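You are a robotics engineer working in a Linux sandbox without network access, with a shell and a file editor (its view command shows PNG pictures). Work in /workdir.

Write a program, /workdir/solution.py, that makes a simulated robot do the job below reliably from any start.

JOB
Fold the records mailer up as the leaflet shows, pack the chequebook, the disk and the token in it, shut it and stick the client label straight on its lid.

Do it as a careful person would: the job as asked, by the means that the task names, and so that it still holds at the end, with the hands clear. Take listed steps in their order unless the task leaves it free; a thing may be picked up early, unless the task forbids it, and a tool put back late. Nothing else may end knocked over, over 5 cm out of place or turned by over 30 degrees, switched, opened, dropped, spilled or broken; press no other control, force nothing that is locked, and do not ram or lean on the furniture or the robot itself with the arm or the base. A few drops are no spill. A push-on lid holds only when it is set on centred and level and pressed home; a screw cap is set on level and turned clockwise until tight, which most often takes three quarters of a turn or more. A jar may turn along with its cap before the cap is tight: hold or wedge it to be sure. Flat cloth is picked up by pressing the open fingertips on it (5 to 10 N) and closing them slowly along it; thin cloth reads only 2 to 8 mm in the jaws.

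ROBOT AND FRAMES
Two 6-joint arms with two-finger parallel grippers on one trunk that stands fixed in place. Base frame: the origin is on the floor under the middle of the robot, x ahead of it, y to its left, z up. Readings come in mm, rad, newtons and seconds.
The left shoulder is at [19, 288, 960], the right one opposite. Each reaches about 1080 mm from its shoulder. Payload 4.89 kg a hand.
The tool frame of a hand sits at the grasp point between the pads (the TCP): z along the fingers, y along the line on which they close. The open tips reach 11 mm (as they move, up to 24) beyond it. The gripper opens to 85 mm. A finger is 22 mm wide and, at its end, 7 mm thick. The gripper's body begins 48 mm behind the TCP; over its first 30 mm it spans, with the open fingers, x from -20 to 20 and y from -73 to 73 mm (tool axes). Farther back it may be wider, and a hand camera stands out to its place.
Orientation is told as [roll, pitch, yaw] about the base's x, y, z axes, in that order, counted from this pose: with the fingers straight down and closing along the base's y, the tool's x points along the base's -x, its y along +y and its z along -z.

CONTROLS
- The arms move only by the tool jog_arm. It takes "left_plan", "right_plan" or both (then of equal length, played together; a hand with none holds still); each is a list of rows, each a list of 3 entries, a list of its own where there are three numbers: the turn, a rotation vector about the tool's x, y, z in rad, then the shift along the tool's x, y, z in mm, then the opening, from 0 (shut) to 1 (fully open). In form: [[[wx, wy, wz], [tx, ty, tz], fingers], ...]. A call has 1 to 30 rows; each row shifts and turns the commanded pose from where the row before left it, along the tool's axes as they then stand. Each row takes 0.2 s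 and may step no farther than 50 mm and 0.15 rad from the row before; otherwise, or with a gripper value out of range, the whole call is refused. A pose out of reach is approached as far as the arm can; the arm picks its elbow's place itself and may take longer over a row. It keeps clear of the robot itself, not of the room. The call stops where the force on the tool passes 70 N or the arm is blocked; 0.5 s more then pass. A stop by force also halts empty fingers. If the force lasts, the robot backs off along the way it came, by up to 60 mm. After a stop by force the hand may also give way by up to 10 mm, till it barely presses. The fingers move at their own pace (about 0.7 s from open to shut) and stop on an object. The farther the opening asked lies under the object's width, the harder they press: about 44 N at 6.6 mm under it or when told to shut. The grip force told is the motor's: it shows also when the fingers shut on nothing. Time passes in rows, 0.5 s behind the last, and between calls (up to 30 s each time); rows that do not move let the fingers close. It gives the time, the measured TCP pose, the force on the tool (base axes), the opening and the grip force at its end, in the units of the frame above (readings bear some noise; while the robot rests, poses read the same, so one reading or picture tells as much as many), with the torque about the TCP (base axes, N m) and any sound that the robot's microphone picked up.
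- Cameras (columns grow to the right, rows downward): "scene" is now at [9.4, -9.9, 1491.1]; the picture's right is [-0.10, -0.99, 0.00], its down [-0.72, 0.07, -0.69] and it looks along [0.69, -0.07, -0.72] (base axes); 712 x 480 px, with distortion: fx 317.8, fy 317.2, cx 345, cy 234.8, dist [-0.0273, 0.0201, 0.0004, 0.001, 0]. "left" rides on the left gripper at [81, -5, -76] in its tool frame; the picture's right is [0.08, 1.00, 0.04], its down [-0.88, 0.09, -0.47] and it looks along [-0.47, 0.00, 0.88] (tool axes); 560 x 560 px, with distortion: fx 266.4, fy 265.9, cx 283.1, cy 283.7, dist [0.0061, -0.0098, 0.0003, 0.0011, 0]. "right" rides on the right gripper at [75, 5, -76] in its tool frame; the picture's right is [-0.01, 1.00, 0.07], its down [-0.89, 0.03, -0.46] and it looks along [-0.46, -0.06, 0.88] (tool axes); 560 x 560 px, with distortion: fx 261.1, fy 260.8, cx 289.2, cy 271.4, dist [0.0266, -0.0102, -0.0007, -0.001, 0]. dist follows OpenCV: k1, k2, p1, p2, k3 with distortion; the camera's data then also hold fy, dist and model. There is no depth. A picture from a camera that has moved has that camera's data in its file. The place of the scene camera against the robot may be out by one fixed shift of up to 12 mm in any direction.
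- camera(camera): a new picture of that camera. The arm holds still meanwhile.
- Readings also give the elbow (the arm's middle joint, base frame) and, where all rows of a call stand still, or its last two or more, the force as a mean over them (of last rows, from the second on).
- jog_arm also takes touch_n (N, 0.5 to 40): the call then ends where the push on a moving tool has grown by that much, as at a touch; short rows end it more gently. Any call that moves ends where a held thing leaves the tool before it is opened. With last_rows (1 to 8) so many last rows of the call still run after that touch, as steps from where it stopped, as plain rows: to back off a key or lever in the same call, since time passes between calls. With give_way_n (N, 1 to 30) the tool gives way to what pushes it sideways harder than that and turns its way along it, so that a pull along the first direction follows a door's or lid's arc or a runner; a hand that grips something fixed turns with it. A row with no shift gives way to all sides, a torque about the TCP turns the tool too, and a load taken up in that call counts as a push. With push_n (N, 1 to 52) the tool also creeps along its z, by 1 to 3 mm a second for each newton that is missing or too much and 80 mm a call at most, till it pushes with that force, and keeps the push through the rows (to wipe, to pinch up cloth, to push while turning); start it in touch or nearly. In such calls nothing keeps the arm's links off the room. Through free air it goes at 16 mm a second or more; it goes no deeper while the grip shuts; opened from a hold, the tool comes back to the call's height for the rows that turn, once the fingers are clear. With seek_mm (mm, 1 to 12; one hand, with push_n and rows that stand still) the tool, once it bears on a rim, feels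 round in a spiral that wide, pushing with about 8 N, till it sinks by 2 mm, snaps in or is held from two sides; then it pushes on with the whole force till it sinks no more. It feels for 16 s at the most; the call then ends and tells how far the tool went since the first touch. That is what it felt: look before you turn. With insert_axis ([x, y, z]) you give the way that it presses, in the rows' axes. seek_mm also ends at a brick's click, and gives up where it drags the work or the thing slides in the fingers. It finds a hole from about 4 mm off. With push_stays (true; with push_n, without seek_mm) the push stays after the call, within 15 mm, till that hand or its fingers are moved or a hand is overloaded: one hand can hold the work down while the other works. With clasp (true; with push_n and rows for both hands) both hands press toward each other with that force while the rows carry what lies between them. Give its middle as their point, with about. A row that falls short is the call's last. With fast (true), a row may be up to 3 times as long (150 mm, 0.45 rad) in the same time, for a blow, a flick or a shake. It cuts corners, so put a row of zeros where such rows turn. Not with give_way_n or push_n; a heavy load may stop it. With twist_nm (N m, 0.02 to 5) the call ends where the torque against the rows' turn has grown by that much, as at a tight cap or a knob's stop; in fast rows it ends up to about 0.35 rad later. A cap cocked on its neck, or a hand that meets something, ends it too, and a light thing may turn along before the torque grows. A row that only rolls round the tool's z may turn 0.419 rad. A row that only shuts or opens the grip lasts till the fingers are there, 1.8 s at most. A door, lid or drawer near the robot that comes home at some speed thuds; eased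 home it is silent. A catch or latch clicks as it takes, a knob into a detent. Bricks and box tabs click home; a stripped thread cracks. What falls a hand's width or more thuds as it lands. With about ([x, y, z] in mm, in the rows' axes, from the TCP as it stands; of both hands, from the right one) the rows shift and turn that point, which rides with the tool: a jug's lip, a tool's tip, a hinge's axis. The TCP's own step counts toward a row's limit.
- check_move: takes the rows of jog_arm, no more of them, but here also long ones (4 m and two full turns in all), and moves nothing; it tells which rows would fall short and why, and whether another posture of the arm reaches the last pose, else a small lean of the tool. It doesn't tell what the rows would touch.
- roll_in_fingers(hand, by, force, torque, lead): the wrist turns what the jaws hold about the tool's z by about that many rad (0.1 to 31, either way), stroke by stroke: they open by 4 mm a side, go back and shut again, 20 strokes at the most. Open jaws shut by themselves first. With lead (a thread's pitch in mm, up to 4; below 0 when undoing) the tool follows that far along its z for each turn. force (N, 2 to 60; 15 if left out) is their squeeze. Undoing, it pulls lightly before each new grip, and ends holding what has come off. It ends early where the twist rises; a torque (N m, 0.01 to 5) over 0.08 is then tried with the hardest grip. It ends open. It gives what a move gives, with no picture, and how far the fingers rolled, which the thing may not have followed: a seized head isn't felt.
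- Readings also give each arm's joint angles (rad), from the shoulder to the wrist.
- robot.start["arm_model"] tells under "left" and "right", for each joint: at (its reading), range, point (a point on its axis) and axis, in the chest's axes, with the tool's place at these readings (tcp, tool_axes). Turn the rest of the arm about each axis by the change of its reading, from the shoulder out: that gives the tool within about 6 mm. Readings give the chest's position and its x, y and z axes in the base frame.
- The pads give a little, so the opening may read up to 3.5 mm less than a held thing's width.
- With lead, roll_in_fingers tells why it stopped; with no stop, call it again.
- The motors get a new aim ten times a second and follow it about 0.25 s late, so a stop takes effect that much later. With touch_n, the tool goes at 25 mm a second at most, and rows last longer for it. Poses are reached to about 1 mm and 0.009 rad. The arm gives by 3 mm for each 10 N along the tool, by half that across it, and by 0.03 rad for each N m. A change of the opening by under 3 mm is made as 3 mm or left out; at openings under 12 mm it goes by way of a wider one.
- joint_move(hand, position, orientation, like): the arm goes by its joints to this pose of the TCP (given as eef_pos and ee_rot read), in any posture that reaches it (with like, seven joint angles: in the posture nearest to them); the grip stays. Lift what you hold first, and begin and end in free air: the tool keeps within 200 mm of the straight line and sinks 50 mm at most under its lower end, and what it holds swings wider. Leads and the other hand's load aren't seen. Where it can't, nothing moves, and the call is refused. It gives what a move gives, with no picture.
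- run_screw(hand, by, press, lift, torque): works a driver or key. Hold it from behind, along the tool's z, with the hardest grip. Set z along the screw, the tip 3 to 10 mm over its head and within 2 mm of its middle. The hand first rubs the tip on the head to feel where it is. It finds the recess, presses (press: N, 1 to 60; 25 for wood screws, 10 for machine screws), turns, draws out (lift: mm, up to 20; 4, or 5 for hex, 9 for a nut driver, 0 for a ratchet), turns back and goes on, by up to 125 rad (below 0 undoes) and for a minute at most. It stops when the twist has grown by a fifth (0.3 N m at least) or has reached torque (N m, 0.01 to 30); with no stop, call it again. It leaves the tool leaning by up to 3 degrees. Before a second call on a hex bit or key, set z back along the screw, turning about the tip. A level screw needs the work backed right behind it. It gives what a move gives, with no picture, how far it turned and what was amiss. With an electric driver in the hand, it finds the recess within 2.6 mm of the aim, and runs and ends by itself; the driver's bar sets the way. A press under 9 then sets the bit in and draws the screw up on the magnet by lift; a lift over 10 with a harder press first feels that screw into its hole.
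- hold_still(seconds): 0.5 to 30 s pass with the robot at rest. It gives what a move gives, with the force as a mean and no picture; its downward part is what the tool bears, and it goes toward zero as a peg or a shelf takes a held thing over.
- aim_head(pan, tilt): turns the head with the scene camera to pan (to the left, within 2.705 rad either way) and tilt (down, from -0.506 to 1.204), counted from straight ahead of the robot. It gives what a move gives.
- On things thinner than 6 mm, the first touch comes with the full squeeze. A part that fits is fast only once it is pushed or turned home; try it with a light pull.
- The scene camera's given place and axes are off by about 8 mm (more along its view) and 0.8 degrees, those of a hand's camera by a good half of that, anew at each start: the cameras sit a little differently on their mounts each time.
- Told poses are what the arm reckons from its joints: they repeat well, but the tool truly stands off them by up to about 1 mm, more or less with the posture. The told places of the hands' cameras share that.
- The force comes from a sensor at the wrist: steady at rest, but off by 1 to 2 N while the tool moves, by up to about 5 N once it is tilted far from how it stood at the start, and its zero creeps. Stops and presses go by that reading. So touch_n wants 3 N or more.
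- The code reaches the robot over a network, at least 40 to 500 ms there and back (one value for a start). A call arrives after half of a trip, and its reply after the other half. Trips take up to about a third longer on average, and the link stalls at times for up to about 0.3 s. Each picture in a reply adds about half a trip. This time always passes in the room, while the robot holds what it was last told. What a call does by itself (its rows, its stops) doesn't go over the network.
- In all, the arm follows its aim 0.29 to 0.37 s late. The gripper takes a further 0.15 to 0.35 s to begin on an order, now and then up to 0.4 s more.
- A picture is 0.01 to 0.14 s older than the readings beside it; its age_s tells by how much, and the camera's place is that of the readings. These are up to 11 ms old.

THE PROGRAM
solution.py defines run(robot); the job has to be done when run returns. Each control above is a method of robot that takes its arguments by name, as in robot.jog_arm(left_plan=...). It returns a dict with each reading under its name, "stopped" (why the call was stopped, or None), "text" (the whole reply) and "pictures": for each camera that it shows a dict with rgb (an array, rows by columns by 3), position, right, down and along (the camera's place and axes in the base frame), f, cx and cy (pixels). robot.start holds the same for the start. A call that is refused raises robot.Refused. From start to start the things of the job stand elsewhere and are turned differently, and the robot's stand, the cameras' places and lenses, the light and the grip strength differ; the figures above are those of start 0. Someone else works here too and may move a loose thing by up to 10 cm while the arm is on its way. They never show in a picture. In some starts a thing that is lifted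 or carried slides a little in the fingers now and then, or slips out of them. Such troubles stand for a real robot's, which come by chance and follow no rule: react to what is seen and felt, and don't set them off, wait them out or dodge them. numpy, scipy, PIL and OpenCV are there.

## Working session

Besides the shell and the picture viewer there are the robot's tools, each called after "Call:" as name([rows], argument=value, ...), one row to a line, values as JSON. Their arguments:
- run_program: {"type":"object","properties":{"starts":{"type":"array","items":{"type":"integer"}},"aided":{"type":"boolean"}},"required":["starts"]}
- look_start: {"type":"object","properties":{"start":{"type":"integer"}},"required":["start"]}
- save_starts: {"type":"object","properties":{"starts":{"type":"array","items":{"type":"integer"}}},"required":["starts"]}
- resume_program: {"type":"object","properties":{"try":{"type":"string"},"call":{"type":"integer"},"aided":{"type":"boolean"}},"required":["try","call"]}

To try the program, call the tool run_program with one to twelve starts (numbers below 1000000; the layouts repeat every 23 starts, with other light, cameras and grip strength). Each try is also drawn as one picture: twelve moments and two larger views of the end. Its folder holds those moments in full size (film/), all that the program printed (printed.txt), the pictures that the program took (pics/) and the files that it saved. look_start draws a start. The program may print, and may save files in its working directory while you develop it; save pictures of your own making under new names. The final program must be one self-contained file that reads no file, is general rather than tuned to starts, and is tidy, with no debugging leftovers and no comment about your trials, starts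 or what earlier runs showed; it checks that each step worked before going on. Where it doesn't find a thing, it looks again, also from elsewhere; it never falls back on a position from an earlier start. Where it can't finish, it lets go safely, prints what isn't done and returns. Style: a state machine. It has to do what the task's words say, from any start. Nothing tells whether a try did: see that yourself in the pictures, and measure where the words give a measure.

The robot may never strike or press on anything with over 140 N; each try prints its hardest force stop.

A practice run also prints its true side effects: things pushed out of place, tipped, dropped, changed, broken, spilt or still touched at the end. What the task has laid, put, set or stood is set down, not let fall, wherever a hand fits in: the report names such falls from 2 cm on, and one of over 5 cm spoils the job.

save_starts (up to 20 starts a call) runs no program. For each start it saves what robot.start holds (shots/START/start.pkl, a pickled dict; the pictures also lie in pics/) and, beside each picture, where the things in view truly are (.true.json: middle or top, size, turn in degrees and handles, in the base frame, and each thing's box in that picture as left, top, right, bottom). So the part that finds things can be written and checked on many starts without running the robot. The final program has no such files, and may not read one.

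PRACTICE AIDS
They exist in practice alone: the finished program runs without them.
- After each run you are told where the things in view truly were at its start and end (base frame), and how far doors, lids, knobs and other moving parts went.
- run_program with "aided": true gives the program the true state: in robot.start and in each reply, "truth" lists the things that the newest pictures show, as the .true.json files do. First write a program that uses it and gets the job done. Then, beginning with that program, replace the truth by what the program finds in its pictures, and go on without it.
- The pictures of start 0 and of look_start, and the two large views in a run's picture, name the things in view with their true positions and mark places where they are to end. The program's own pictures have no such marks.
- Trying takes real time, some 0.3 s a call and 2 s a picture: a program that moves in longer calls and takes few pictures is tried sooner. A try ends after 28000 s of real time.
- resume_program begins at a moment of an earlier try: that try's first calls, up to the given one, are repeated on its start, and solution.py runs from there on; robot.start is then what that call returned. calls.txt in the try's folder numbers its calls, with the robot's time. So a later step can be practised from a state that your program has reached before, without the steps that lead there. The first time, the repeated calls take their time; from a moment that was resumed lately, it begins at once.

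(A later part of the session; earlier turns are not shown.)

```bash
cd /workdir && sed -n 430,842p src/e_job.py
```

```text
        """Pinch the left back ear and turn it down to the floor, which stands the back wall upright."""
        arms = self.arms

        def on_ear(wall):
            return turn(X, wall - 90, (0, 59, 1.5)) @ turn(Z, -7, (-87.5, 59, 0)) @ tool((-87.5, 32, 28), (0, -20), -Y, 3)

        def resistance():
            lever = arms.pose('left')[:3, 3] - apply(self.box, (0, 59, 1.5))
            return -(arms.moment('left') + np.cross(lever, arms.force('left')) / 1000) @ self.box[:3, 0]
        sagged = np.clip(self.folds['back wall'], 62, 74)
        self.reach('left', shift(0, 0, 55) @ on_ear(sagged), 38, height=150)
        require(not self.stroke('left', [on_ear(sagged)], step=5, touch_n=8), 'the fingers have not got round the ear')
        self.pinch('left', 'left back ear')
        self.stroke('right', [self.on_front_wall('right', 90)])
        arms.grip('right', 25)
        felt = []
        for wall in np.arange(sagged + 5, 110, 3):
            self.stroke('left', [on_ear(wall)])
            felt.append(resistance())
            if felt[-1] > np.median(felt) + 0.35:
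                break
        self.stroke('left', [shift(0, 0, -3) @ on_ear(wall - 4)])
        require(self.look({'back wall': 90, 'front wall': 88}).values['back wall'] > 82, 'the back wall does not stand upright')
        return 'roll_right_wall'

    def raise_flat_side(self, hand):
        """Tip the box to get under its side, stand that up and lay it over the ears."""
        s, holder = SIDE[hand], OTHER[hand]
        held = inv(self.box) @ self.arms.pose(holder)
        self.stroke(holder, [turn(Y, -s * 8, (-s * 91, 0, 0)) @ held])
        under = [tool((s * x, 0, z), (s * 48, 0), -Y) for x, z in ((255, 9), (226, 9), (222, 20))]
        self.reach(hand, under[0])
        self.stroke(hand, under)
        self.stroke(holder, [shift(0, 0, -3) @ held])
        if not self.locked:
            self.look(side_folds(hand, (11, 6, 5)))
        way = []
        for a, gap in [(16, 0), (24, 0)] + [(34, gap) for gap in range(0, 81, 8)] + [(a, 80) for a in range(42, 91, 8)]:
            way += [gap, self.side_push(s, (a, 9, 9), np.interp(a, (34, 90), (54, 56)), np.interp(a, (50, 90), (48, 36)), gap)]
        self.stroke(hand, way)
        self.folds.update(side_folds(hand, SIDE_REST))
        self.stroke(hand, [self.side_push(s, (90, a, 9), 56 - a / 20, 36, 80) for a in range(21, 82, 12)], step=10)

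    def raise_creased_side(self, hand):
        """Stand a side that has sprung open up again, and open the jaws over its top."""
        s = SIDE[hand]

        def finger(x, z, gap=0):
            return tool((s * x, 0, z), (s * 48, 0), -Y, gap, (0, -s * gap / 2))
        self.reach(hand, finger(195, 9))
        self.stroke(hand, [finger(160, 9), finger(138, 30), finger(118, 56)], step=10)
        self.stroke(hand, [w for gap in range(0, 81, 5) for w in (gap, finger(118, 56, gap))])

    def roll_over(self, hand):
        """Bring a side between the jaws, and shut them on it so that it doubles over the ears."""
        s = SIDE[hand]
        if self.folds[f'{hand} wall top'] < SIDE_REST[1]:
            self.raise_flat_side(hand)
        else:
            self.raise_creased_side(hand)
        way = []
        for a in range(3, 85, 3):
            top = np.interp(a, (20, 65), (90, 58))
            dx, _, dz = self.side_point(s, (90, top, 90 + a - top), 52 - a / 20)[0] - (s * 92.5, 0, 27)
            way += self.round_wall(s, np.hypot(dx, dz), np.degrees(np.arctan(-dz / dx)))
        self.arms.clicks = 0
        self.stroke(hand, way + self.round_wall(s, 13.5), rest=2)
        self.free_tabs(hand)

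    def round_wall(self, s, gap, lean=0):
        """Opening and pose with the outer fingertip on the outer wall."""
        return [gap, tool((s * 92.5, 0, 25), (lean, 0), -Y, gap, (0, -s * gap / 2))]

    def free_tabs(self, hand):
        """Where the tabs drag on the base, rock the jaws so that they lift the inner wall."""
        s = SIDE[hand]
        for _ in range(4):
            gap = self.arms.opening(hand)
            if gap < 16.5:
                return
            upright, rocked = (self.round_wall(s, gap, s * lean)[1] for lean in (0, min(9, 1.2 * (gap - 10))))
            self.stroke(hand, [0, upright, rocked], rest=2)
            self.stroke(hand, [upright] + self.round_wall(s, 13.5), rest=2)
        raise Trouble(f'the {hand} inner wall does not come down')

    def press_tabs_home(self, hand):
        """The other hand presses on the rolled wall while the jaws round it bring the tabs to their slots."""
        s, other, arms = SIDE[hand], OTHER[hand], self.arms

        def presser(x, y, z):
            return touching((s * x, y, z), Z, (-s * 57.5, -36), (s * 0.42, -0.91, 0))
        self.reach(other, presser(10, -60, 100))
        self.stroke(other, [presser(50, -52, 88), presser(88, -45, 80)])
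        unloaded = arms.force(other)[2]
        arms.feel_down(other, 16)
        resting = arms.pose(other)
        for force, squeeze in ((36, 0), (44, 8), (50, 0), (52, 6), (55, 0), (55, 9)):
            self.stroke(hand, [squeeze, self.round_wall(s, 10)[1]], rest=3)
            require(arms.opening(hand) > 7.5, f'the {hand} wall is not doubled in the jaws')
            for _ in range(2):
                arms.nudge(other, np.clip((arms.force(other)[2] - unloaded - force) / ARM_STIFFNESS, -16, 0) * Z, step=4)
            clicked = arms.clicks >= 2
            self.stroke(hand, [13, self.round_wall(s, 11)[1]], rest=3)
            if clicked:
                break
            arms.stroke(other, [resting], step=6)
        require(arms.clicks >= 2, f'the tabs of the {hand} wall have not clicked home')
        self.stroke(hand, [8, self.round_wall(s, 10)[1]], rest=1)
        arms.nudge(other, 36 * Z)
        self.reach(other, presser(10, -60, 100), height=0)
        rolled = {'front wall': 90, 'back wall': 90, f'{hand} front ear': 90, f'{hand} back ear': 90, **side_folds(hand, (90, 86, 94))}
        self.folds.update(rolled)
        self.locked.update(rolled)

    def roll_right_wall(self):
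        self.roll_over('right')
        return 'lock_right_wall'

    def lock_right_wall(self):
        self.arms.nudge('left', 4 * Z)
        self.arms.grip('left', 25)
        self.press_tabs_home('right')
        return 'roll_left_wall'

    def take_right_wall(self):
        self.reach('right', shift(12, 0, 0) @ self.round_wall(1, 34)[1], 34)
        self.stroke('right', [0, self.round_wall(1, 10)[1]], rest=2)
        require(7.5 < self.arms.opening('right') < 13, 'the right wall is not in the jaws')
        return 'roll_left_wall'

    def roll_left_wall(self):
        self.roll_over('left')
        return 'lock_left_wall'

    def lock_left_wall(self):
        self.arms.grip('right', 25)
        self.press_tabs_home('left')
        self.arms.grip('left', 25)
        self.stand_by('right')
        return 'seat_walls'

    def hold_wall(self, hand, x=87, y=-15, force=24):
        """Hold the box down with the fingertips' edge across the top of a side wall."""
        s = SIDE[hand]
        self.reach(hand, touching((s * x, y, 77), Z, (s * 26.6, -40.9), (s * 0.87, 0.5, 0)))
        self.arms.press(hand, force)

    def seat_walls(self):
        for hand in HANDS:
            self.hold_wall(hand, 85, 0, 40)
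            self.stand_by(hand)
        return 'fold_wings'

    def fold_wing(self, hand):
        """Crease a wing while the other hand pinches the far corner of the lid."""
        s, holder, lid = SIDE[hand], OTHER[hand], lid_frame(LID_REST)
        corner = lid @ tool((-s * 56, 0, 101), (-s * 38, 0), -s * X, 3)
        off_corner = corner @ shift(0, 0, -65)

        def push(angle):
            wing = lid @ turn(Z, -s * angle, (s * 79.3, 0, 0))
            lean = (s * 45, np.interp(angle, (0, 150), (10, -12)))
            return touching(apply(wing, (s * 123, 1.5, 66)), wing[:3, 1], lean, s * X)
        self.reach(holder, off_corner, 60, 0)
        self.stroke(holder, [corner])
        self.pinch(holder, 'lid')
        self.reach(hand, shift(s * 50, 0, 0) @ push(-15), height=0)
        self.stroke(hand, [push(a) for a in range(-15, 166, 15)], rest=2)
        self.stroke(hand, [push(a) for a in (135, 105, 70)] + [shift(s * 50, 0, 0) @ push(70)])
        self.arms.grip(holder, 30)
        self.stroke(holder, [off_corner])
        self.stand_by(holder)
        self.stand_by(hand)

    def fold_wings(self):
        self.look()
        for hand in HANDS:
            if not self.folds[hand + ' wing']:
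                self.fold_wing(hand)
                self.look({hand + ' wing': 85})
        return 'fold_tuck_flap'

    def fold_tuck_flap(self):
        hand = self.nearer_hand()
        s = SIDE[hand]

        def on_flap(lid, flap, off=0):
            return flap_frame(lid, flap) @ tool((s * 15, 0, 42), (s * 20, 0), s * X, 3) @ shift(0, 0, -off)
        self.hold_wall(OTHER[hand])
        self.reach(hand, on_flap(LID_REST, 0, 45), 70, 290)
        self.stroke(hand, [on_flap(LID_REST, 0)])
        self.pinch(hand, 'tuck flap')
        self.stroke(hand, [on_flap(np.interp(a, (0, 130), (LID_REST, -55)), a) for a in range(10, 131, 10)], rest=1)
        self.stroke(hand, [on_flap(-45, 110), on_flap(-35, 90), on_flap(-26, 70)])
        self.arms.grip(hand, 40)
        self.stroke(hand, [on_flap(-26, 70, 60)])
        self.stand_by(hand)
        self.stand_by(OTHER[hand])
        self.look({'lid': -25, 'tuck flap': 67})
        self.to_do.remove('fold the mailer')
        return 'pack'

    # ---- packing and shutting

    def item_in_hand(self, hand, name):
        tips = self.arms.tips(hand)
        return self.eyes.item(self.eyes.shot(hand), name, level(*tips - 1.5 * Z, yaw_of(self.arms.pose(hand))), (180, 140))

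    def put_in(self, hand, name, floor):
        """Carry the item low to the box, lift it over the front wall and set it on what lies there."""
        arms = self.arms

        def holding(y, height):
            return self.box @ tool((0, y, height), camera=-Y, gap=arms.opening(hand))
        if (inv(self.box) @ arms.pose(hand))[1, 3] < -125:
            self.over(hand, holding(-135, 26), 47, step=CARRY_STEP)
        for _ in range(3):
            self.over(hand, holding(0, 84), 104, step=CARRY_STEP)
            item = self.item_in_hand(hand, name)
            if item:
                arms.nudge(hand, (self.box - place_of(item))[:3, 3] * (1, 1, 0))
            if arms.feel_down(hand, 90 - floor) and apply(inv(self.box), arms.tips(hand))[2] < floor + 14:
                arms.release(hand, 9)
                return
        self.over(hand, holding(-150, 26), 104, step=CARRY_STEP)
        raise Trouble(f'the {name} does not go down into the mailer')

    def lies_inside(self, hand, name, floor):
        self.reach(hand, tool((0, -10, 130), camera=-Y, gap=85), 85)
        item = self.eyes.item(self.eyes.shot(hand), name, self.box @ shift(0, 0, floor), (240, 200))
        return item and (np.abs((inv(self.box) @ place_of(item))[:2, 3]) < (70, 45)).all()

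    def pack(self):
        hand = self.nearer_hand()
        self.stand_clear(OTHER[hand])
        for count, name in enumerate(ITEMS):
            floor = 3 + 16 * count
            if f'pack the {name}' not in self.to_do:
                continue
            if not (self.failures['pack'] and self.lies_inside(hand, name, floor)):
                self.find_items(hand, [name])
                self.pick(hand, name)
                self.put_in(hand, name, floor)
                require(self.lies_inside(hand, name, floor), f'the {name} is not seen in the mailer')
            self.to_do.remove(f'pack the {name}')
        self.stand_by(hand)
        self.stand_by(OTHER[hand])
        return 'shut_lid'

    def lid_angle(self, folds=()):
        fit = self.look(folds)
        return max(range(-26, 91, 2), key=lambda lid: fit.cover({**fit.values, 'lid': lid}))

    def shut_lid(self):
        """One finger leads the tuck flap in behind the front wall, and the other takes the lid down."""
        hand, arms = self.nearer_hand(), self.arms
        s = SIDE[hand]

        def astride(lid, lift=0):
            flap = np.interp(lid, (-26, -15, 10, 40, 66, 72), (70, 85, 105, 116, 119, 104))
            edge = 7 * (lid + flap < 90)
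            on_flap = apply(flap_frame(lid, flap), (0, 1.5 + lift, 31 + edge))
            _, dy, dz = apply(lid_frame(lid), (0, 1.5, 54)) - on_flap
            lean, gap = max(0, np.degrees(np.arctan2(dz, dy))), max(52, np.hypot(dy, max(0, dz)))
            return gap, tool(on_flap, (0, -lean), s * X, gap, (0, s * (gap / 2 + edge)))

        def on_lid(lid):
            return 85, tool(apply(lid_frame(lid), (0, 1.5, 54)), (0, np.interp(lid, (72, 91), (-10, 3))), s * X, 85, (0, -s * 42.5))
        start = np.clip(self.lid_angle() - 6, -26, 56)
        gap, over_flap = astride(start, 25)
        self.reach(hand, over_flap, gap, 270)
        self.hold_wall(OTHER[hand], 94, -28)
        self.stroke(hand, [w for lid in range(start, 61, 2) for w in astride(lid)])
        self.stroke(hand, [w for lid in range(62, 73, 2) for w in astride(lid)])
        self.stroke(hand, [w for lid in range(73, 82, 2) for w in on_lid(lid)], step=4)
        self.stroke(hand, [w for lid in range(83, 92, 2) for w in on_lid(lid)], step=4)
        self.reach(hand, tool((0, -42, 95), camera=s * X), 0, 125)
        self.stroke(hand, [tool((0, -42, 71), camera=s * X)], step=5, rest=1)
        self.stand_by(hand)
        self.stand_by(OTHER[hand])
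        require(self.lid_angle({'lid': 90, 'tuck flap': 88}) > 83, 'the lid has not stayed down')
        self.to_do.remove('shut the mailer')
        return 'fetch_label'

    # ---- labelling

    def find_label(self):
        """Its place on the dispenser, from two views by the right hand."""
        self.stand_clear('right')
        near, shots = dict(values_of(self.eyes.dispenser()), droop=0), []
        for view in LABEL_VIEWS:
            shots.append(self.view('right', apply(place_of(near), (0, -20, 0)), *view))
            found = len(shots) > 1 and self.eyes.label(shots[-2:], LABEL_FREE_END, near, 90, z=5)
            if found:
                return place_of(found)
        raise Trouble('there is no label on the dispenser')

    def fetch_label(self):
        """Pinch the label's free end, aslant where the arm would not reach otherwise, and peel it off upward."""
        hand, arms = 'right', self.arms
        label = self.find_label()
        for self.slant in range(0, 41, 5):
            pinch = label @ label_pinch(LABEL_PINCH, self.slant)
            if np.linalg.norm(apply(pinch, WRIST)[:2] - arms.base[hand]) < WRIST_REACH:
                break
        self.over(hand, shift(*label[:3, 1] * -40) @ pinch, 140, 30)
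        require(not arms.stroke(hand, [pinch], step=5, touch_n=8), 'the fingers have met the dispenser')
        require(arms.grip(hand, 0) < 1.5, 'the fingers have shut on more than the label')
        arms.nudge(hand, 60 * Z, step=4)
        return 'stick_label'

    def label_offset(self):
        """How the label sits in the fingers, off where it should; the left hand's camera looks at it."""
        meant = self.arms.pose('right') @ inv(label_pinch(LABEL_PINCH, self.slant))
        for lean, distance in (((-28, -3), 115), ((-34, 10), 140)):
            self.reach('left', LABEL_PLACE @ tool((0, 15, 33), lean, -Y) @ shift(0, 0, -distance), 85, 200)
            found = self.eyes.label([self.eyes.shot('left')], LABEL, dict(values_of(meant), droop=33), 30, droop=5, z=1)
            if found:
                return inv(place_of(found)) @ place_of(values_of(meant))
        raise Trouble('the label is not in the fingers')

    def stick_label(self):
        """Lay the label on the lid, far end first; the left hand pins it while the right lets go."""
        arms, lowest = self.arms, 6 + 5 * sin(self.slant)
        offset = np.eye(4)

        def holding(height, gap=0):
            return LABEL_PLACE @ offset @ label_pinch((0, 40 - np.sqrt(65.5 ** 2 - height ** 2), height), self.slant, gap)
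        self.reach('right', shift(0, 0, 12) @ holding(36), 0, 150)
        offset = self.label_offset()
        self.stroke('right', [holding(h) for h in np.linspace(36, lowest, 6)], step=4)
        self.reach('left', LABEL_PLACE @ touching((0, 22, 8), Z, (-35, 10), -X))
        arms.press('left', 8)
        self.stroke('right', [14, holding(lowest, 14)], rest=2)
        arms.nudge('right', self.box[:3, 1] * -34, step=3)
        self.stand_by('left')
        self.stand_by('right')
        return 'press_label'

    def label_on_lid(self):
        """The label's place in the mailer's frame."""
        self.reach('right', tool((10, 20, 190), camera=-Y), 85)
        found = self.eyes.label([self.eyes.shot('right')], LABEL, dict(values_of(self.box @ LABEL_PLACE), droop=0), 50)
        require(found, 'the label is not on the lid')
        return inv(self.box) @ place_of(found)

    def press_label(self):
        label = self.label_on_lid()
        for y in (30, 10, -10, -30):
            self.reach('right', label @ tool((0, y, 8), camera=-Y, gap=30), 30, 100)
            self.arms.feel_down('right', 16, 5)
            self.arms.nudge('right', -3 * Z, step=2, rest=1)
        require(abs(yaw_of(self.label_on_lid())) < 6, 'the label is not straight')
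        self.stand_by('right')
        require(self.lid_angle() > 83, 'the lid has not stayed down')
        self.to_do.remove('stick the label on')
        return 'done'

    # ---- after a mishap

    def let_go(self):
        """Free the hand that was at work first, while the other may still hold the mailer."""
        for hand, step in product((self.arms.last_moved, OTHER[self.arms.last_moved]), (self.free_hand, self.stand_by)):
            with suppress(Trouble, self.robot.Refused):
                step(hand)

    def free_hand(self, hand):
        """Set down what it carries, open its jaws and draw it back along its fingers."""
        arms = self.arms
        arms.aim[hand] = arms.pose(hand)
        if hand in arms.carrying:
            self.set_down(hand)
        elif 1 < arms.opening(hand) < 50:
            arms.release(hand, 18 if arms.opening(hand) > 24 else 55)
        if arms.tips(hand)[2] < self.box[2, 3] + 260:
            arms.travel(hand, [arms.pose(hand) @ shift(0, 0, -60)], 10)

    def find_mailer(self):
        """See where the mailer stands now; while there is folding to do, slide it back by its front wall."""
        if self.failures['find_mailer'] % 2:
            for hand in HANDS:
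                self.stand_by(hand, 35)
        wall, hand = self.look().values['front wall'], self.nearer_hand()
        distance, angle = apart(self.box, self.work_place())
        if 'fold the mailer' in self.to_do and wall > 60 and (distance > 30 or angle > 0.17):
            self.reach(hand, self.on_front_wall(hand, wall), 30)
            self.pinch(hand, 'front wall')
            self.box = self.work_place()
            self.stroke(hand, [self.on_front_wall(hand, wall)], step=8, rad=0.05)
            self.arms.grip(hand, 25)
            self.stand_by(hand)
            self.look()
        return self.resume

    def run(self, state='find_blank'):
        while state != 'done':
            try:
                state = getattr(self, state)()
            except (Trouble, self.robot.Refused) as trouble:
                print(f'{state}: {trouble}')
                self.failures[state] += 1
                if self.box is not None:
                    self.let_go()
                if self.failures[state] >= ATTEMPTS:
                    print('Not done:', ', '.join(self.to_do))
                    return
                if state != 'find_mailer':
                    self.resume = RETRY_FROM.get(state, state)
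                state = 'find_mailer' if self.folds['back wall'] > 45 else self.resume


def run(robot):
    Job(robot).run()
```

```bash
cd /workdir && cat src/a_geom.py src/b_arms.py; cat src/c_shapes.py | head -150
```

```text
"""Fold the records mailer, pack it, shut it and label it."""
import re
from collections import Counter
from contextlib import suppress
from copy import copy
from itertools import product

import cv2
import numpy as np
from scipy.ndimage import gaussian_filter
from scipy.spatial.transform import Rotation

HANDS = ('left', 'right')
CAMERAS = ('scene', *HANDS)
SIDE = {'left': -1, 'right': 1}
OTHER = {'left': 'right', 'right': 'left'}
X, Y, Z = np.eye(3)
inv = np.linalg.inv


class Trouble(Exception):
    """A step has not worked."""


def require(condition, otherwise):
    if not condition:
        raise Trouble(otherwise)


# ---------------------------------------------------------------- geometry (mm, degrees)

def sin(a):
    return np.sin(np.radians(a))


def cos(a):
    return np.cos(np.radians(a))


def unit(v):
    return np.asarray(v, float) / np.linalg.norm(v)


def pose(R, p):
    T = np.eye(4)
    T[:3, :3], T[:3, 3] = R, p
    return T


def shift(x, y, z):
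    return pose(np.eye(3), (x, y, z))


def turn(axis, angle, about=(0, 0, 0)):
    R = Rotation.from_rotvec(unit(axis) * np.radians(angle)).as_matrix()
    return pose(R, np.asarray(about) - R @ about)


def level(x, y, z, yaw):
    return shift(x, y, z) @ turn(Z, yaw)


def yaw_of(T):
    return np.degrees(np.arctan2(T[1, 0], T[0, 0]))


def apply(T, points):
    return np.asarray(points, float) @ T[:3, :3].T + T[:3, 3]


def twist(A, B):
    return Rotation.from_matrix(A[:3, :3].T @ B[:3, :3]).as_rotvec()


def blend(A, B, s):
    R = A[:3, :3] @ Rotation.from_rotvec(twist(A, B) * s).as_matrix()
    return pose(R, A[:3, 3] + s * (B[:3, 3] - A[:3, 3]))


def apart(A, B):
    """Distance in mm and angle in rad between two poses."""
    return np.linalg.norm(A[:3, 3] - B[:3, 3]), np.linalg.norm(twist(A, B))


def tip_reach(gap):
    """How far the fingertips stand beyond the TCP at this opening."""
    return 23.8 - 0.9425 * (56.96 - np.sqrt(57.15 ** 2 - (gap / 2 - 4.93) ** 2))


def tool(point, lean=(0, 0), camera=-X, gap=0, at=(0, 0)):
    """TCP pose that puts the place `at` of the fingertips' end on `point`.

    The wrist leans by `lean` toward +x and +y; the hand's camera faces `camera`.
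    """
    z = -unit([*np.tan(np.radians(lean)), 1])
    x = unit(camera - z * (np.asarray(camera) @ z))
    R = np.column_stack([x, np.cross(z, x), z])
    return pose(R, np.asarray(point, float) - R @ (*at, tip_reach(gap)))


def touching(point, normal, lean, camera):
    """TCP pose in which the shut fingertips touch a face with this outward normal."""
    R = tool(point, lean, camera)[:3, :3]
    stand_off = np.abs(normal @ R[:, :2]) @ (11, 7)
    return tool(np.asarray(point) + normal * stand_off, lean, camera)


# ---------------------------------------------------------------- the arms

ARM_STIFFNESS = 2.5        # N for each mm that a hand is held off its aim
WRIST = (0, 0, -242)       # in the tool's frame
WRIST_REACH = 860          # from the arm's base, at desk height


class Arms:
    """Moves the hands through poses given in the base frame."""

    def __init__(self, robot):
        self.robot = robot
        self.reply = robot.start
        self.gap = {h: min(85.0, robot.start[h + '_finger_gap']) for h in HANDS}
        self.aim = {h: self.pose(h) for h in HANDS}
        self.pressing, self.carrying = set(), set()
        self.last_moved = HANDS[0]
        self.clicks = 0
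        model, chest = robot.start['arm_model'], robot.start['chest position']
        self.base = {h: np.add(model[h]['point'][0], chest)[:2] for h in HANDS}

    def pose(self, hand):
        R = Rotation.from_euler('xyz', self.reply[hand + '_ee_rot']).as_matrix()
        return pose(R @ np.diag([-1.0, 1.0, -1.0]), self.reply[hand + '_eef_pos'])

    def tips(self, hand):
        return apply(self.pose(hand), (0, 0, tip_reach(self.opening(hand))))

    def force(self, hand):
        return np.array(self.reply[hand + '_contact_force'])

    def moment(self, hand):
        return np.array(self.reply[hand + '_moment'])

    def opening(self, hand):
        return self.reply[hand + '_finger_gap']

    def stroke(self, hand, way, step=20, rad=0.14, rest=0, **options):
        """Go on from the last aim through `way`: poses, and openings for the rows after them."""
        self.pressing.discard(hand)
        self.last_moved = hand
        rows, last = [], self.aim[hand]
        for goal in way:
            if np.ndim(goal) == 0:
                self.gap[hand] = float(goal)
                continue
            n = max(1, int(np.ceil(max(np.divide(apart(last, goal), (step, rad))))))
            rows += [(blend(last, goal, (i + 1) / n), self.gap[hand]) for i in range(n)]
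            last = goal
        rows += [(last, self.gap[hand])] * rest
        while rows:
            plan = []
            for goal, gap in rows[:30]:
                move = inv(self.aim[hand]) @ goal
                plan.append([twist(self.aim[hand], goal).round(6).tolist(), move[:3, 3].round(4).tolist(), gap / 85])
                self.aim[hand] = goal
            self.reply = self.robot.jog_arm(**{hand + '_plan': plan}, **options)
            stop = self.reply['stopped']
            self.clicks += ''.join(re.findall('heard:.*', self.reply['text'])).count('click')
            self.aim[OTHER[hand]] = self.pose(OTHER[hand])
            if stop or 'push_n' in options:
                self.aim[hand] = self.pose(hand)
            if not stop:
                rows = rows[30:]
            elif 'left the tool' in stop and hand not in self.carrying:
                left_over = [w for goal, gap in rows[int(re.search(r'row (\d+)', stop)[1]) - 1:] for w in (gap, goal)]
                return self.stroke(hand, left_over, 49, 0.149, **options)
            elif 'left the tool' in stop:
                self.carrying.discard(hand)
                raise Trouble(f'the {hand} hand lost what it held')
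            elif 'touch_n' in options:
                return True
            else:
                raise Trouble(stop)
        return False

    def travel(self, hand, way, step=45):
        """Move through free air."""
        if hand in self.pressing:
            self.nudge(hand, 22 * Z)
        self.aim[hand] = self.pose(hand)
        before, goal = [self.aim[hand], *(w for w in way if np.ndim(w))][-2:]
        length = apart(before, goal)[0]
        easing = [blend(goal, before, d / length) for d in (40, 18, 6) if d < length]
        self.stroke(hand, way[:-1] + easing + [goal], step)
        if apart(self.aim[hand], self.pose(hand))[0] > 2:
            goal, self.aim[hand] = self.aim[hand], self.pose(hand)
            self.stroke(hand, [goal], step)
        if apart(self.aim[hand], self.pose(hand))[0] > 8:
            raise Trouble(f'the {hand} hand fell short of its place')

    def nudge(self, hand, by, **options):
        return self.stroke(hand, [shift(*by) @ self.aim[hand]], **options)

    def grip(self, hand, gap):
        self.stroke(hand, [gap], rest=2)
        return self.opening(hand)

    def release(self, hand, by):
        self.carrying.discard(hand)
        self.grip(hand, min(85, self.opening(hand) + by))

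    def feel_down(self, hand, depth, force=3.5, step=3):
        """Lower the hand till it touches; tells whether it did."""
        return self.nudge(hand, -depth * Z, step=step, touch_n=force)

    def press(self, hand, force):
        """Press straight down from just over a surface, till this hand is moved again."""
        options = dict(push_n=force, insert_axis=(-self.aim[hand][2, :3]).tolist(), push_stays=True)
        unloaded = self.force(hand)
        self.stroke(hand, [], rest=8, **options)
        drag = (self.force(hand) - unloaded) * (1, 1, 0)
        if np.linalg.norm(drag) > 3:
            self.nudge(hand, drag / ARM_STIFFNESS, step=2, rest=3, **options)
        self.pressing.add(hand)



# ---------------------------------------------------------------- shapes, as sets of flat slabs

def rectangle(x0, x1, y0, y1):
    return np.array([(x0, y0), (x1, y0), (x1, y1), (x0, y1)], float)


def centred(length, width):
    return rectangle(-length / 2, length / 2, -width / 2, width / 2)


def slab(outline, bottom, top):
    """The lower and the upper corner for each point of a convex outline."""
    return np.array([[(x, y, bottom), (x, y, top)] for x, y in outline], float)


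def blank_panels():
    """name: (parent, way from the hinge to the panel, the hinge's distance that way, slab).

    The mailer's frame lies under the middle of its base, with x to the right and y toward the lid.
    """
    flap = [(75, 242.8), (75, 281), (72.3, 292.5), (63.5, 301.3), (51.5, 304.4)]
    panels = {'base': (None, Y, 0, centred(181.6, 118)),
              'front wall': ('base', -Y, 59, rectangle(-87.5, 87.5, -126.8, -59)),
              'back wall': ('base', Y, 59, rectangle(-87.5, 87.5, 59, 128)),
              'lid': ('back wall', Y, 128, rectangle(-79.3, 79.3, 128, 242.8)),
              'tuck flap': ('lid', Y, 242.8, flap + [(-x, y) for x, y in flap[::-1]])}
    ear = np.array([(87.5, 62), (141.5, 62), (141.5, 110), (116, 123.7), (87.5, 125.5)])
    wing = np.array([(79.3, 129), (99, 135.7), (116.5, 148), (139, 178.5), (139, 214.5), (79.3, 235.4)])
    for side, s in SIDE.items():
        for name, parent, hinge, outline in (
                ('front ear', 'front wall', 87.5, ear * (1, -1)), ('back ear', 'back wall', 87.5, ear),
                ('wing', 'lid', 79.3, wing), ('outer wall', 'base', 90.8, rectangle(90.8, 160, -60, 60)),
                ('wall top', side + ' outer wall', 160, rectangle(160, 167.3, -56, 56)),
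                ('inner wall', side + ' wall top', 167.3, [(167.3, -56), (233.3, -53), (233.3, 53), (167.3, 56)])):
            panels[f'{side} {name}'] = (parent, s * X, hinge, np.multiply(outline, (s, 1)))
    return {name: (*link, slab(outline, 0, 3)) for name, (*link, outline) in panels.items()}


PANELS = blank_panels()
CREASES = list(PANELS)[1:]
PAD_SIZE = (740, 470)
PAD_THICKNESS = 4
LABEL = centred(60, 80)
LABEL_FREE_END = rectangle(-30, 30, -40, 2)
LABEL_PINCH = (0, -26, -1)


def place_of(values):
    return level(values['x'], values['y'], values['z'], values['yaw'])


def values_of(place):
    return dict(zip('xyz', place[:3, 3]), yaw=yaw_of(place))


def rocked_back(angle):
    return turn(X, -angle, (0, 59, 1.5))


def mailer_shape(values):
    frames = {None: place_of(values) @ turn(Y, values.get('tilt', 0)) @ rocked_back(values.get('rock', 0))}
    for name, (parent, way, hinge, _) in PANELS.items():
        fold = values.get(name, 0)
        frames[name] = frames[parent] @ turn((way[1], -way[0], 0), fold, way * hinge + 1.5 * Z) if fold else frames[parent]
    return [apply(frames[name], panel[3]) for name, panel in PANELS.items()]


def pad_shape(values):
    return [apply(place_of(values), slab(centred(*PAD_SIZE), -PAD_THICKNESS, 0))]


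def label_frame(values):
    return place_of(values) @ turn(X, -values['droop'], LABEL_PINCH)


def item_shape(values):
    return [apply(place_of(values), slab(centred(values['length'], values['width']), 0, values['height']))]


# ---------------------------------------------------------------- pictures, and shapes fitted to them

def ramp(x, zero, one):
    return np.clip((x - zero) / (one - zero), 0, 1)


def normalised(vectors):
    return vectors / (np.linalg.norm(vectors, axis=-1, keepdims=True) + 1e-9)


def sample(image, pixels):
    pixels = pixels.astype(np.float32)
    return cv2.remap(image, pixels[..., 0], pixels[..., 1], cv2.INTER_LINEAR)


class Shot:
    """A picture and its camera. `mount` is how that sits off its told pose: a turn and a shift."""

    def __init__(self, camera, picture, mount):
        self.camera, self.mount = camera, mount
        axes = np.column_stack([picture[axis] for axis in ('right', 'down', 'along')])
        self.told = pose(Rotation.from_matrix(axes).as_matrix(), picture['position'])
        self.focus = (picture['f'], picture.get('fy', picture['f']))
        self.centre, self.distortion = (picture['cx'], picture['cy']), picture.get('dist', (0,) * 5)
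        self.rgb = cv2.GaussianBlur(np.asarray(picture['rgb'], np.float32), (0, 0), 0.7)
        self.size = np.array(self.rgb.shape[1::-1])
        logs = np.log(self.rgb + 10)
        self.light, self.tint = logs[..., 1], logs[..., :2] - logs[..., 1:]

    def eye(self):
        return self.told @ pose(Rotation.from_rotvec(np.radians(self.mount[:3])).as_matrix(), self.mount[3:])

    def pixels(self, points):
        seen = apply(inv(self.eye()), points)
        flat = seen[..., :2] / np.maximum(seen[..., 2:], 5)
        near = flat / np.maximum(1, np.linalg.norm(flat, axis=-1, keepdims=True) / 1.6)
        k1, k2, p1, p2, k3 = self.distortion
        r2 = (near ** 2).sum(-1, keepdims=True)
        bent = flat * (1 + r2 * (k1 + r2 * (k2 + r2 * k3))) + 2 * near * (near @ (p2, p1))[..., None] + r2 * (p2, p1)
        return bent * self.focus + self.centre

    def shows(self, pixels, margin=0):
        return ((pixels > margin) & (pixels < self.size - 1 - margin)).all(-1)

    def mask(self, slabs, grow=0):
        """The pixels that the slabs cover."""
        mask = np.zeros(self.light.shape, np.uint8)
        corners = np.round(8 * self.pixels(np.concatenate(slabs))).astype(np.int32)
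        for part in np.split(corners, np.cumsum([len(s) for s in slabs])[:-1]):
            cv2.fillConvexPoly(mask, cv2.convexHull(part.reshape(-1, 2)), 1, shift=3)
        if grow:
            mask = (cv2.dilate if grow > 0 else cv2.erode)(mask, np.ones((2 * abs(grow) + 1,) * 2, np.uint8))
        return mask.view(bool)

    def tint_of(self, mask):
        require(mask.any(), f'the {self.camera} camera looks past the work')
        return np.median(self.tint[mask], 0)

    def from_above(self, image, plane, size, cell):
        """The image as it falls on a patch round the plane's origin: columns along x, rows along y."""
        x, y = np.meshgrid(*(np.arange(-n, n + 1) * cell for n in np.floor_divide(size, 2 * cell)))
        return sample(image.astype(np.float32), self.pixels(apply(plane, np.dstack([x, y, 0 * x]))))

    def search(self, score, slabs, plane, size, cell, yaws, rim):
        """The best contrast in `score` between the slabs' outline and a rim round it, and its place on the plane."""
        view, found = self.from_above(score, plane, size, cell), []
        half = int((np.linalg.norm(np.concatenate(slabs), axis=-1).max() + rim) / cell) + 1
        for yaw in yaws:
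            inside = np.zeros((2 * half + 1,) * 2, np.uint8)
            for corners in slabs:
```

```bash
cd /workdir && sed -n 150,280p src/c_shapes.py; cat dev/mk.py; cat dev/mont.py; ls dev; ls runs/065_start92/pics | grep png | tail -40 | tr '\n' ' '
```

```text
            for corners in slabs:
                outline = apply(turn(Z, yaw), corners[:, 0])[:, :2] / cell + half
                cv2.fillConvexPoly(inside, np.round(8 * outline).astype(np.int32), 1, shift=3)
            around = (cv2.distanceTransform(1 - inside, cv2.DIST_L2, 3) <= rim / cell) - inside
            contrast = cv2.filter2D(view, -1, inside / inside.sum() - around / around.sum(), borderType=cv2.BORDER_REPLICATE)
            _, best, _, at = cv2.minMaxLoc(contrast)
            found.append((best, *(at - np.floor_divide(view.shape[::-1], 2)) * cell, yaw))
        best, x, y, yaw = max(found)
        return best, plane @ level(x, y, 0, yaw)

    def contour(self, slabs, spacing=5):
        """Points on the slabs' silhouette, as weights of their corners, and the outward normals in the picture."""
        eye = self.eye()[:3, 3]
        starts = np.cumsum([0] + [len(s) for s in slabs])
        after = np.concatenate([np.roll(np.arange(a, b), -1) for a, b in zip(starts, starts[1:])])
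        corners = np.concatenate(slabs) - eye
        middles = np.concatenate([np.broadcast_to(s.mean(0), s.shape) for s in slabs]) - eye
        planes = normalised(np.cross(corners, corners[after]))
        planes *= -np.sign((planes * middles).sum(-1, keepdims=True))
        rise = corners[:, 1] - corners[:, 0]
        thin = np.linalg.norm(rise, axis=1) < 5
        outer = np.where(thin, (rise * middles[:, 0]).sum(-1) < 0, (planes[:, 0] * corners[:, 1]).sum(-1) > 0).astype(int)
        counts = (np.linalg.norm(corners[after, 0] - corners[:, 0], axis=1) / spacing).astype(int)
        edge = np.repeat(np.arange(len(corners)), counts)
        along = np.concatenate([(np.arange(n) + 0.5) / max(n, 1) for n in counts])
        weights = np.zeros((len(edge), len(corners), 2))
        weights[np.arange(len(edge)), edge, outer[edge]] = 1 - along
        weights[np.arange(len(edge)), after[edge], outer[edge]] = along
        weights = weights.reshape(len(edge), -1)
        points = weights @ corners.reshape(-1, 3)
        beside = points + planes[edge, outer[edge]] * (3.2 + 0.004 * np.linalg.norm(points, axis=1, keepdims=True))
        covered = (np.maximum.reduceat(planes @ beside.T, starts[:-1]) < 0).any((0, 1))
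        pixels = self.pixels(points + eye)
        keep = ~covered & self.shows(pixels, 4)
        return weights[keep], normalised(self.pixels(beside + eye) - pixels)[keep]

    def edges(self, pixels, normals, likeness, reach):
        """How far along each normal the thing's colour ends, and how clear that is (0 to 1)."""
        steps = np.arange(-reach - 2, reach + 2.1, 0.5)
        line = np.clip(pixels[:, None] + steps[:, None] * normals[:, None], 0, self.size - 1)
        colour, like = sample(self.rgb, line), sample(likeness, line)
        drop = np.maximum(0, like[:, :-8] - like[:, 8:])
        slope = np.linalg.norm(colour[:, 2:-6] - colour[:, 6:-2], axis=-1)
        steps = steps[4:-4]
        best = (drop * np.sqrt(slope) * np.exp(-(steps / reach) ** 2)).argmax(1)
        peak = slope ** 4 * (np.abs(steps - steps[best, None]) < 1.6) + 1e-9
        rows = np.arange(len(best))
        return peak @ steps / peak.sum(1), ramp(drop[rows, best], 0.15, 0.6) * ramp(slope[rows, best], 3, 15)


MOUNT_SPREAD = {'scene': (0.7, 0.7, 0.7, 10, 10, 14), **{hand: (0.4, 0.4, 0.4, 3, 3, 4) for hand in HANDS}}


class Fit:
    """Lays a shape over some shots. `likeness` tells for each pixel how well its colour suits the thing."""

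    def __init__(self, shape, guess, spread, shots, likeness):
        self.shape, self.guess, self.spread = shape, guess, spread
        self.values = dict(guess)
        self.views = [(shot, likeness(shot).astype(np.float32)) for shot in shots]
        self.match = 0

    def cover(self, values):
        """How well the shape covers the thing's colour and no other; black pixels are the hands'."""
        slabs = self.shape(values)
        return sum((like[shot.mask(slabs) & (shot.light > 4)] - 0.5).sum() for shot, like in self.views)

    def match_if(self, name, value):
        """How well the edges would match if this one value were another."""
        rival = copy(self)
        rival.guess = {**self.values, name: value}
        rival.values = dict(rival.guess)
        rival.refine((7, 5, 4, 3))
        return rival.match

    def slide(self, steps):
        """The guess, shifted and turned in ever finer steps to where it covers best."""
        values = self.guess
        for step in steps:
            for name, size in (('x', step), ('y', step), ('yaw', step / 2)):
                values = max(({**values, name: values[name] + k * size} for k in (0, -1, 1, -2, 2)), key=self.cover)
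        return values

    def refine(self, reaches, calibrate=()):
        """Draw the silhouette onto the edges within each of `reaches` (pixels) in turn.

        The mounts of the cameras in `calibrate` are adjusted too.
        """
        names = list(self.spread)
        mounts = {shot.camera: shot.mount for shot, _ in self.views if shot.camera in calibrate}
        spread = np.concatenate([list(self.spread.values()), *(MOUNT_SPREAD[camera] for camera in mounts)])
        for reach in reaches:
            slabs = self.shape(self.values)
            variants = [slabs] + [self.shape({**self.values, name: self.values[name] + 0.01}) for name in names]
            corners = np.array([np.concatenate(variant).reshape(-1, 3) for variant in variants])
            terms = [self.terms(shot, like, slabs, corners, reach, mounts) for shot, like in self.views]
            slopes, gaps, clear = (np.concatenate(part) for part in zip(*terms))
            off = np.concatenate([[self.values[name] - self.guess[name] for name in names], *mounts.values()])
            step = np.zeros(len(spread))
            for scale in (reach, reach / 2, reach / 4, reach / 4):
                weighted = slopes.T * clear / (1 + ((gaps - slopes @ step) / scale) ** 2) ** 2 / (1.5 * reach)
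                step = np.linalg.solve(weighted @ slopes + np.diag(spread ** -2.0), weighted @ gaps - off / spread ** 2)
            self.values.update({name: self.values[name] + change for name, change in zip(names, step)})
            for mount, change in zip(mounts.values(), step[len(names):].reshape(-1, 6)):
                mount += change
            self.match = ((clear > 0.3) & (np.abs(gaps - slopes @ step) < 1.5)).sum() / max(len(gaps), 20)
        return self.values

    @staticmethod
    def terms(shot, like, slabs, corners, reach, mounts):
        """For each point of the silhouette: how it moves with each unknown, the gap to its edge, and its weight."""
        weights, normals = shot.contour(slabs)
        if not len(weights):
            return np.zeros((0, len(corners) - 1 + 6 * len(mounts))), [], []
        points = weights @ corners
        pixels, *moved = shot.pixels(points)
        for mount in mounts.values():
            for nudge in np.eye(6) * 0.01:
                mount += nudge
                moved.append(shot.pixels(points[0]))
                mount -= nudge
        gaps, clear = shot.edges(pixels, normals, like, reach)
        nearness = 200 / np.linalg.norm(points[0] - shot.told[:3, 3], axis=1)
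        return ((moved - pixels) * normals).sum(-1).T / 0.01 / np.hypot(1, nearness)[:, None], gaps / np.hypot(1, nearness), clear

"""mk.py [from=RUN:state] [first=state] [stop=state] [x=extra.py] [final=1]"""
import sys, glob, pickle, base64, re
def source(a):
    src = ''.join(open(f).read() for f in sorted(glob.glob('/workdir/src/[a-z]_*.py')))
    if a.get('final'): return src
    if 'x' in a: src += '\n' + open('/workdir/dev/' + a['x']).read()
    saved, call = '', 0
    if 'from' in a:
        run, st = a['from'].split(':'); f = glob.glob(f'/workdir/runs/{run}*/at_{st}.pkl'); f = sorted(f, key=len)[0]
        raw = open(f, 'rb').read(); saved = base64.b64encode(raw).decode(); call = pickle.loads(raw)['call']
        print('resume', f.split('/')[3], 'call', call)
    states = sorted((set(re.findall(r"return '(\w+)'", src)) | set(re.findall(r"^    '(\w+)': '", src, re.M)) | {'find_blank', 'find_mailer', 'take_right_wall'}) & set(re.findall(r'def (\w+)\(self\)', src)))
    return src + f"\nSAVED = {saved!r}\nCALL0 = {call}\nSTOP = {a.get('stop')!r}\nFIRST = {a.get('first')!r}\nSTATES = {states}\nQUIET = {bool(a.get('quiet'))}\n" + open('/workdir/dev/overlay.py').read()
if __name__ == '__main__':
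    open('/workdir/solution.py', 'w').write(source(dict(x.split('=') for x in sys.argv[1:])))
"""mont.py RUN cols name..."""
import sys, glob
from PIL import Image
run, cols = sys.argv[1], int(sys.argv[2])
ims = [Image.open(glob.glob(f'/workdir/runs/{run}/pics/{int(n):03d}_*.png')[0]) for n in sys.argv[3:]]
ims = [i.crop((156, 60, 536, 440)).resize((560, 560)) if i.width > 600 else i for i in ims]
o = Image.new('RGB', (560 * cols, 560 * -(-len(ims) // cols)))
for k, i in enumerate(ims): o.paste(i, (560 * (k % cols), 560 * (k // cols)))
o.save('/workdir/tmp/v.png')
aided_eyes.py
common.py
dry.py
dry_stubs.py
e1.py
e10.py
e2.py
e3.py
e4.py
e5.py
e6.py
e7.py
e8.py
e9.py
ev_fold.py
ev_fold2.py
ev_fold3.py
ev_item.py
ev_item2.py
ev_lid.py
ev_mailer.py
ev_prev.py
ev_survey.py
inject.py
kin.py
layouts.py
lg.sh
lib0.py
lib1.py
lint.py
mk.py
mk_inject.py
mont.py
overlay.py
recs.py
redo.py
redo_item.py
sheet.py
vis0.py
x1.py
x_rec.py
x_tight.py
x_view.py
778_scene.png 781_scene.png 782_left.png 783_right.png 786_right.png 788_right.png 790_right.png 792_right.png 794_right.png 797_scene.png 799_right.png 801_right.png 803_right.png 805_right.png 807_right.png 810_scene.png 813_right.png 815_right.png 817_right.png 819_right.png 821_right.png 824_scene.png 826_right.png 828_right.png 830_right.png 832_right.png 834_right.png 837_scene.png 839_right.png 841_right.png 843_right.png 845_right.png 847_right.png 849_scene.png 851_right.png 853_right.png 855_right.png 857_right.png 859_right.png 861_scene.png 
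```

```bash
cd /workdir && python3 dev/mont.py 065_start92 3 786 788 790 792 794 799; tail -40 runs/065_start92/calls.txt | cut -c1-200; ls runs/065_start92/pics | grep png | tail -60 | head -22 | tr '\n' ' '
```

```text
782 1392.2 s camera
783 1396.9 s jog_arm
784 1397.1 s camera
785 1399.9 s jog_arm
786 1400.0 s camera
787 1402.2 s jog_arm
788 1402.4 s camera
789 1405.2 s jog_arm
790 1405.4 s camera
791 1408.0 s jog_arm
792 1408.2 s camera
793 1412.6 s jog_arm
794 1413.6 s jog_arm
795 1413.8 s camera
796 1418.5 s jog_arm
797 1418.6 s camera
798 1421.2 s jog_arm
799 1421.4 s camera
800 1423.6 s jog_arm
801 1423.8 s camera
802 1426.6 s jog_arm
803 1426.8 s camera
804 1429.4 s jog_arm
805 1429.5 s camera
806 1434.0 s jog_arm
807 1434.1 s camera
808 1438.8 s jog_arm
809 1439.0 s camera
810 1441.8 s jog_arm
811 1441.9 s camera
812 1444.1 s jog_arm
813 1444.3 s camera
814 1447.1 s jog_arm
815 1447.3 s camera
816 1449.9 s jog_arm
817 1450.1 s camera
818 1454.6 s jog_arm
819 1454.8 s camera
820 1458.0 s jog_arm
821 1460.9 s jog_arm
735_right.png 737_right.png 739_scene.png 742_right.png 744_right.png 746_right.png 748_right.png 750_right.png 753_scene.png 755_right.png 757_right.png 759_right.png 761_right.png 763_right.png 766_scene.png 768_right.png 770_right.png 772_right.png 774_right.png 776_right.png 778_scene.png 781_scene.png 
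```

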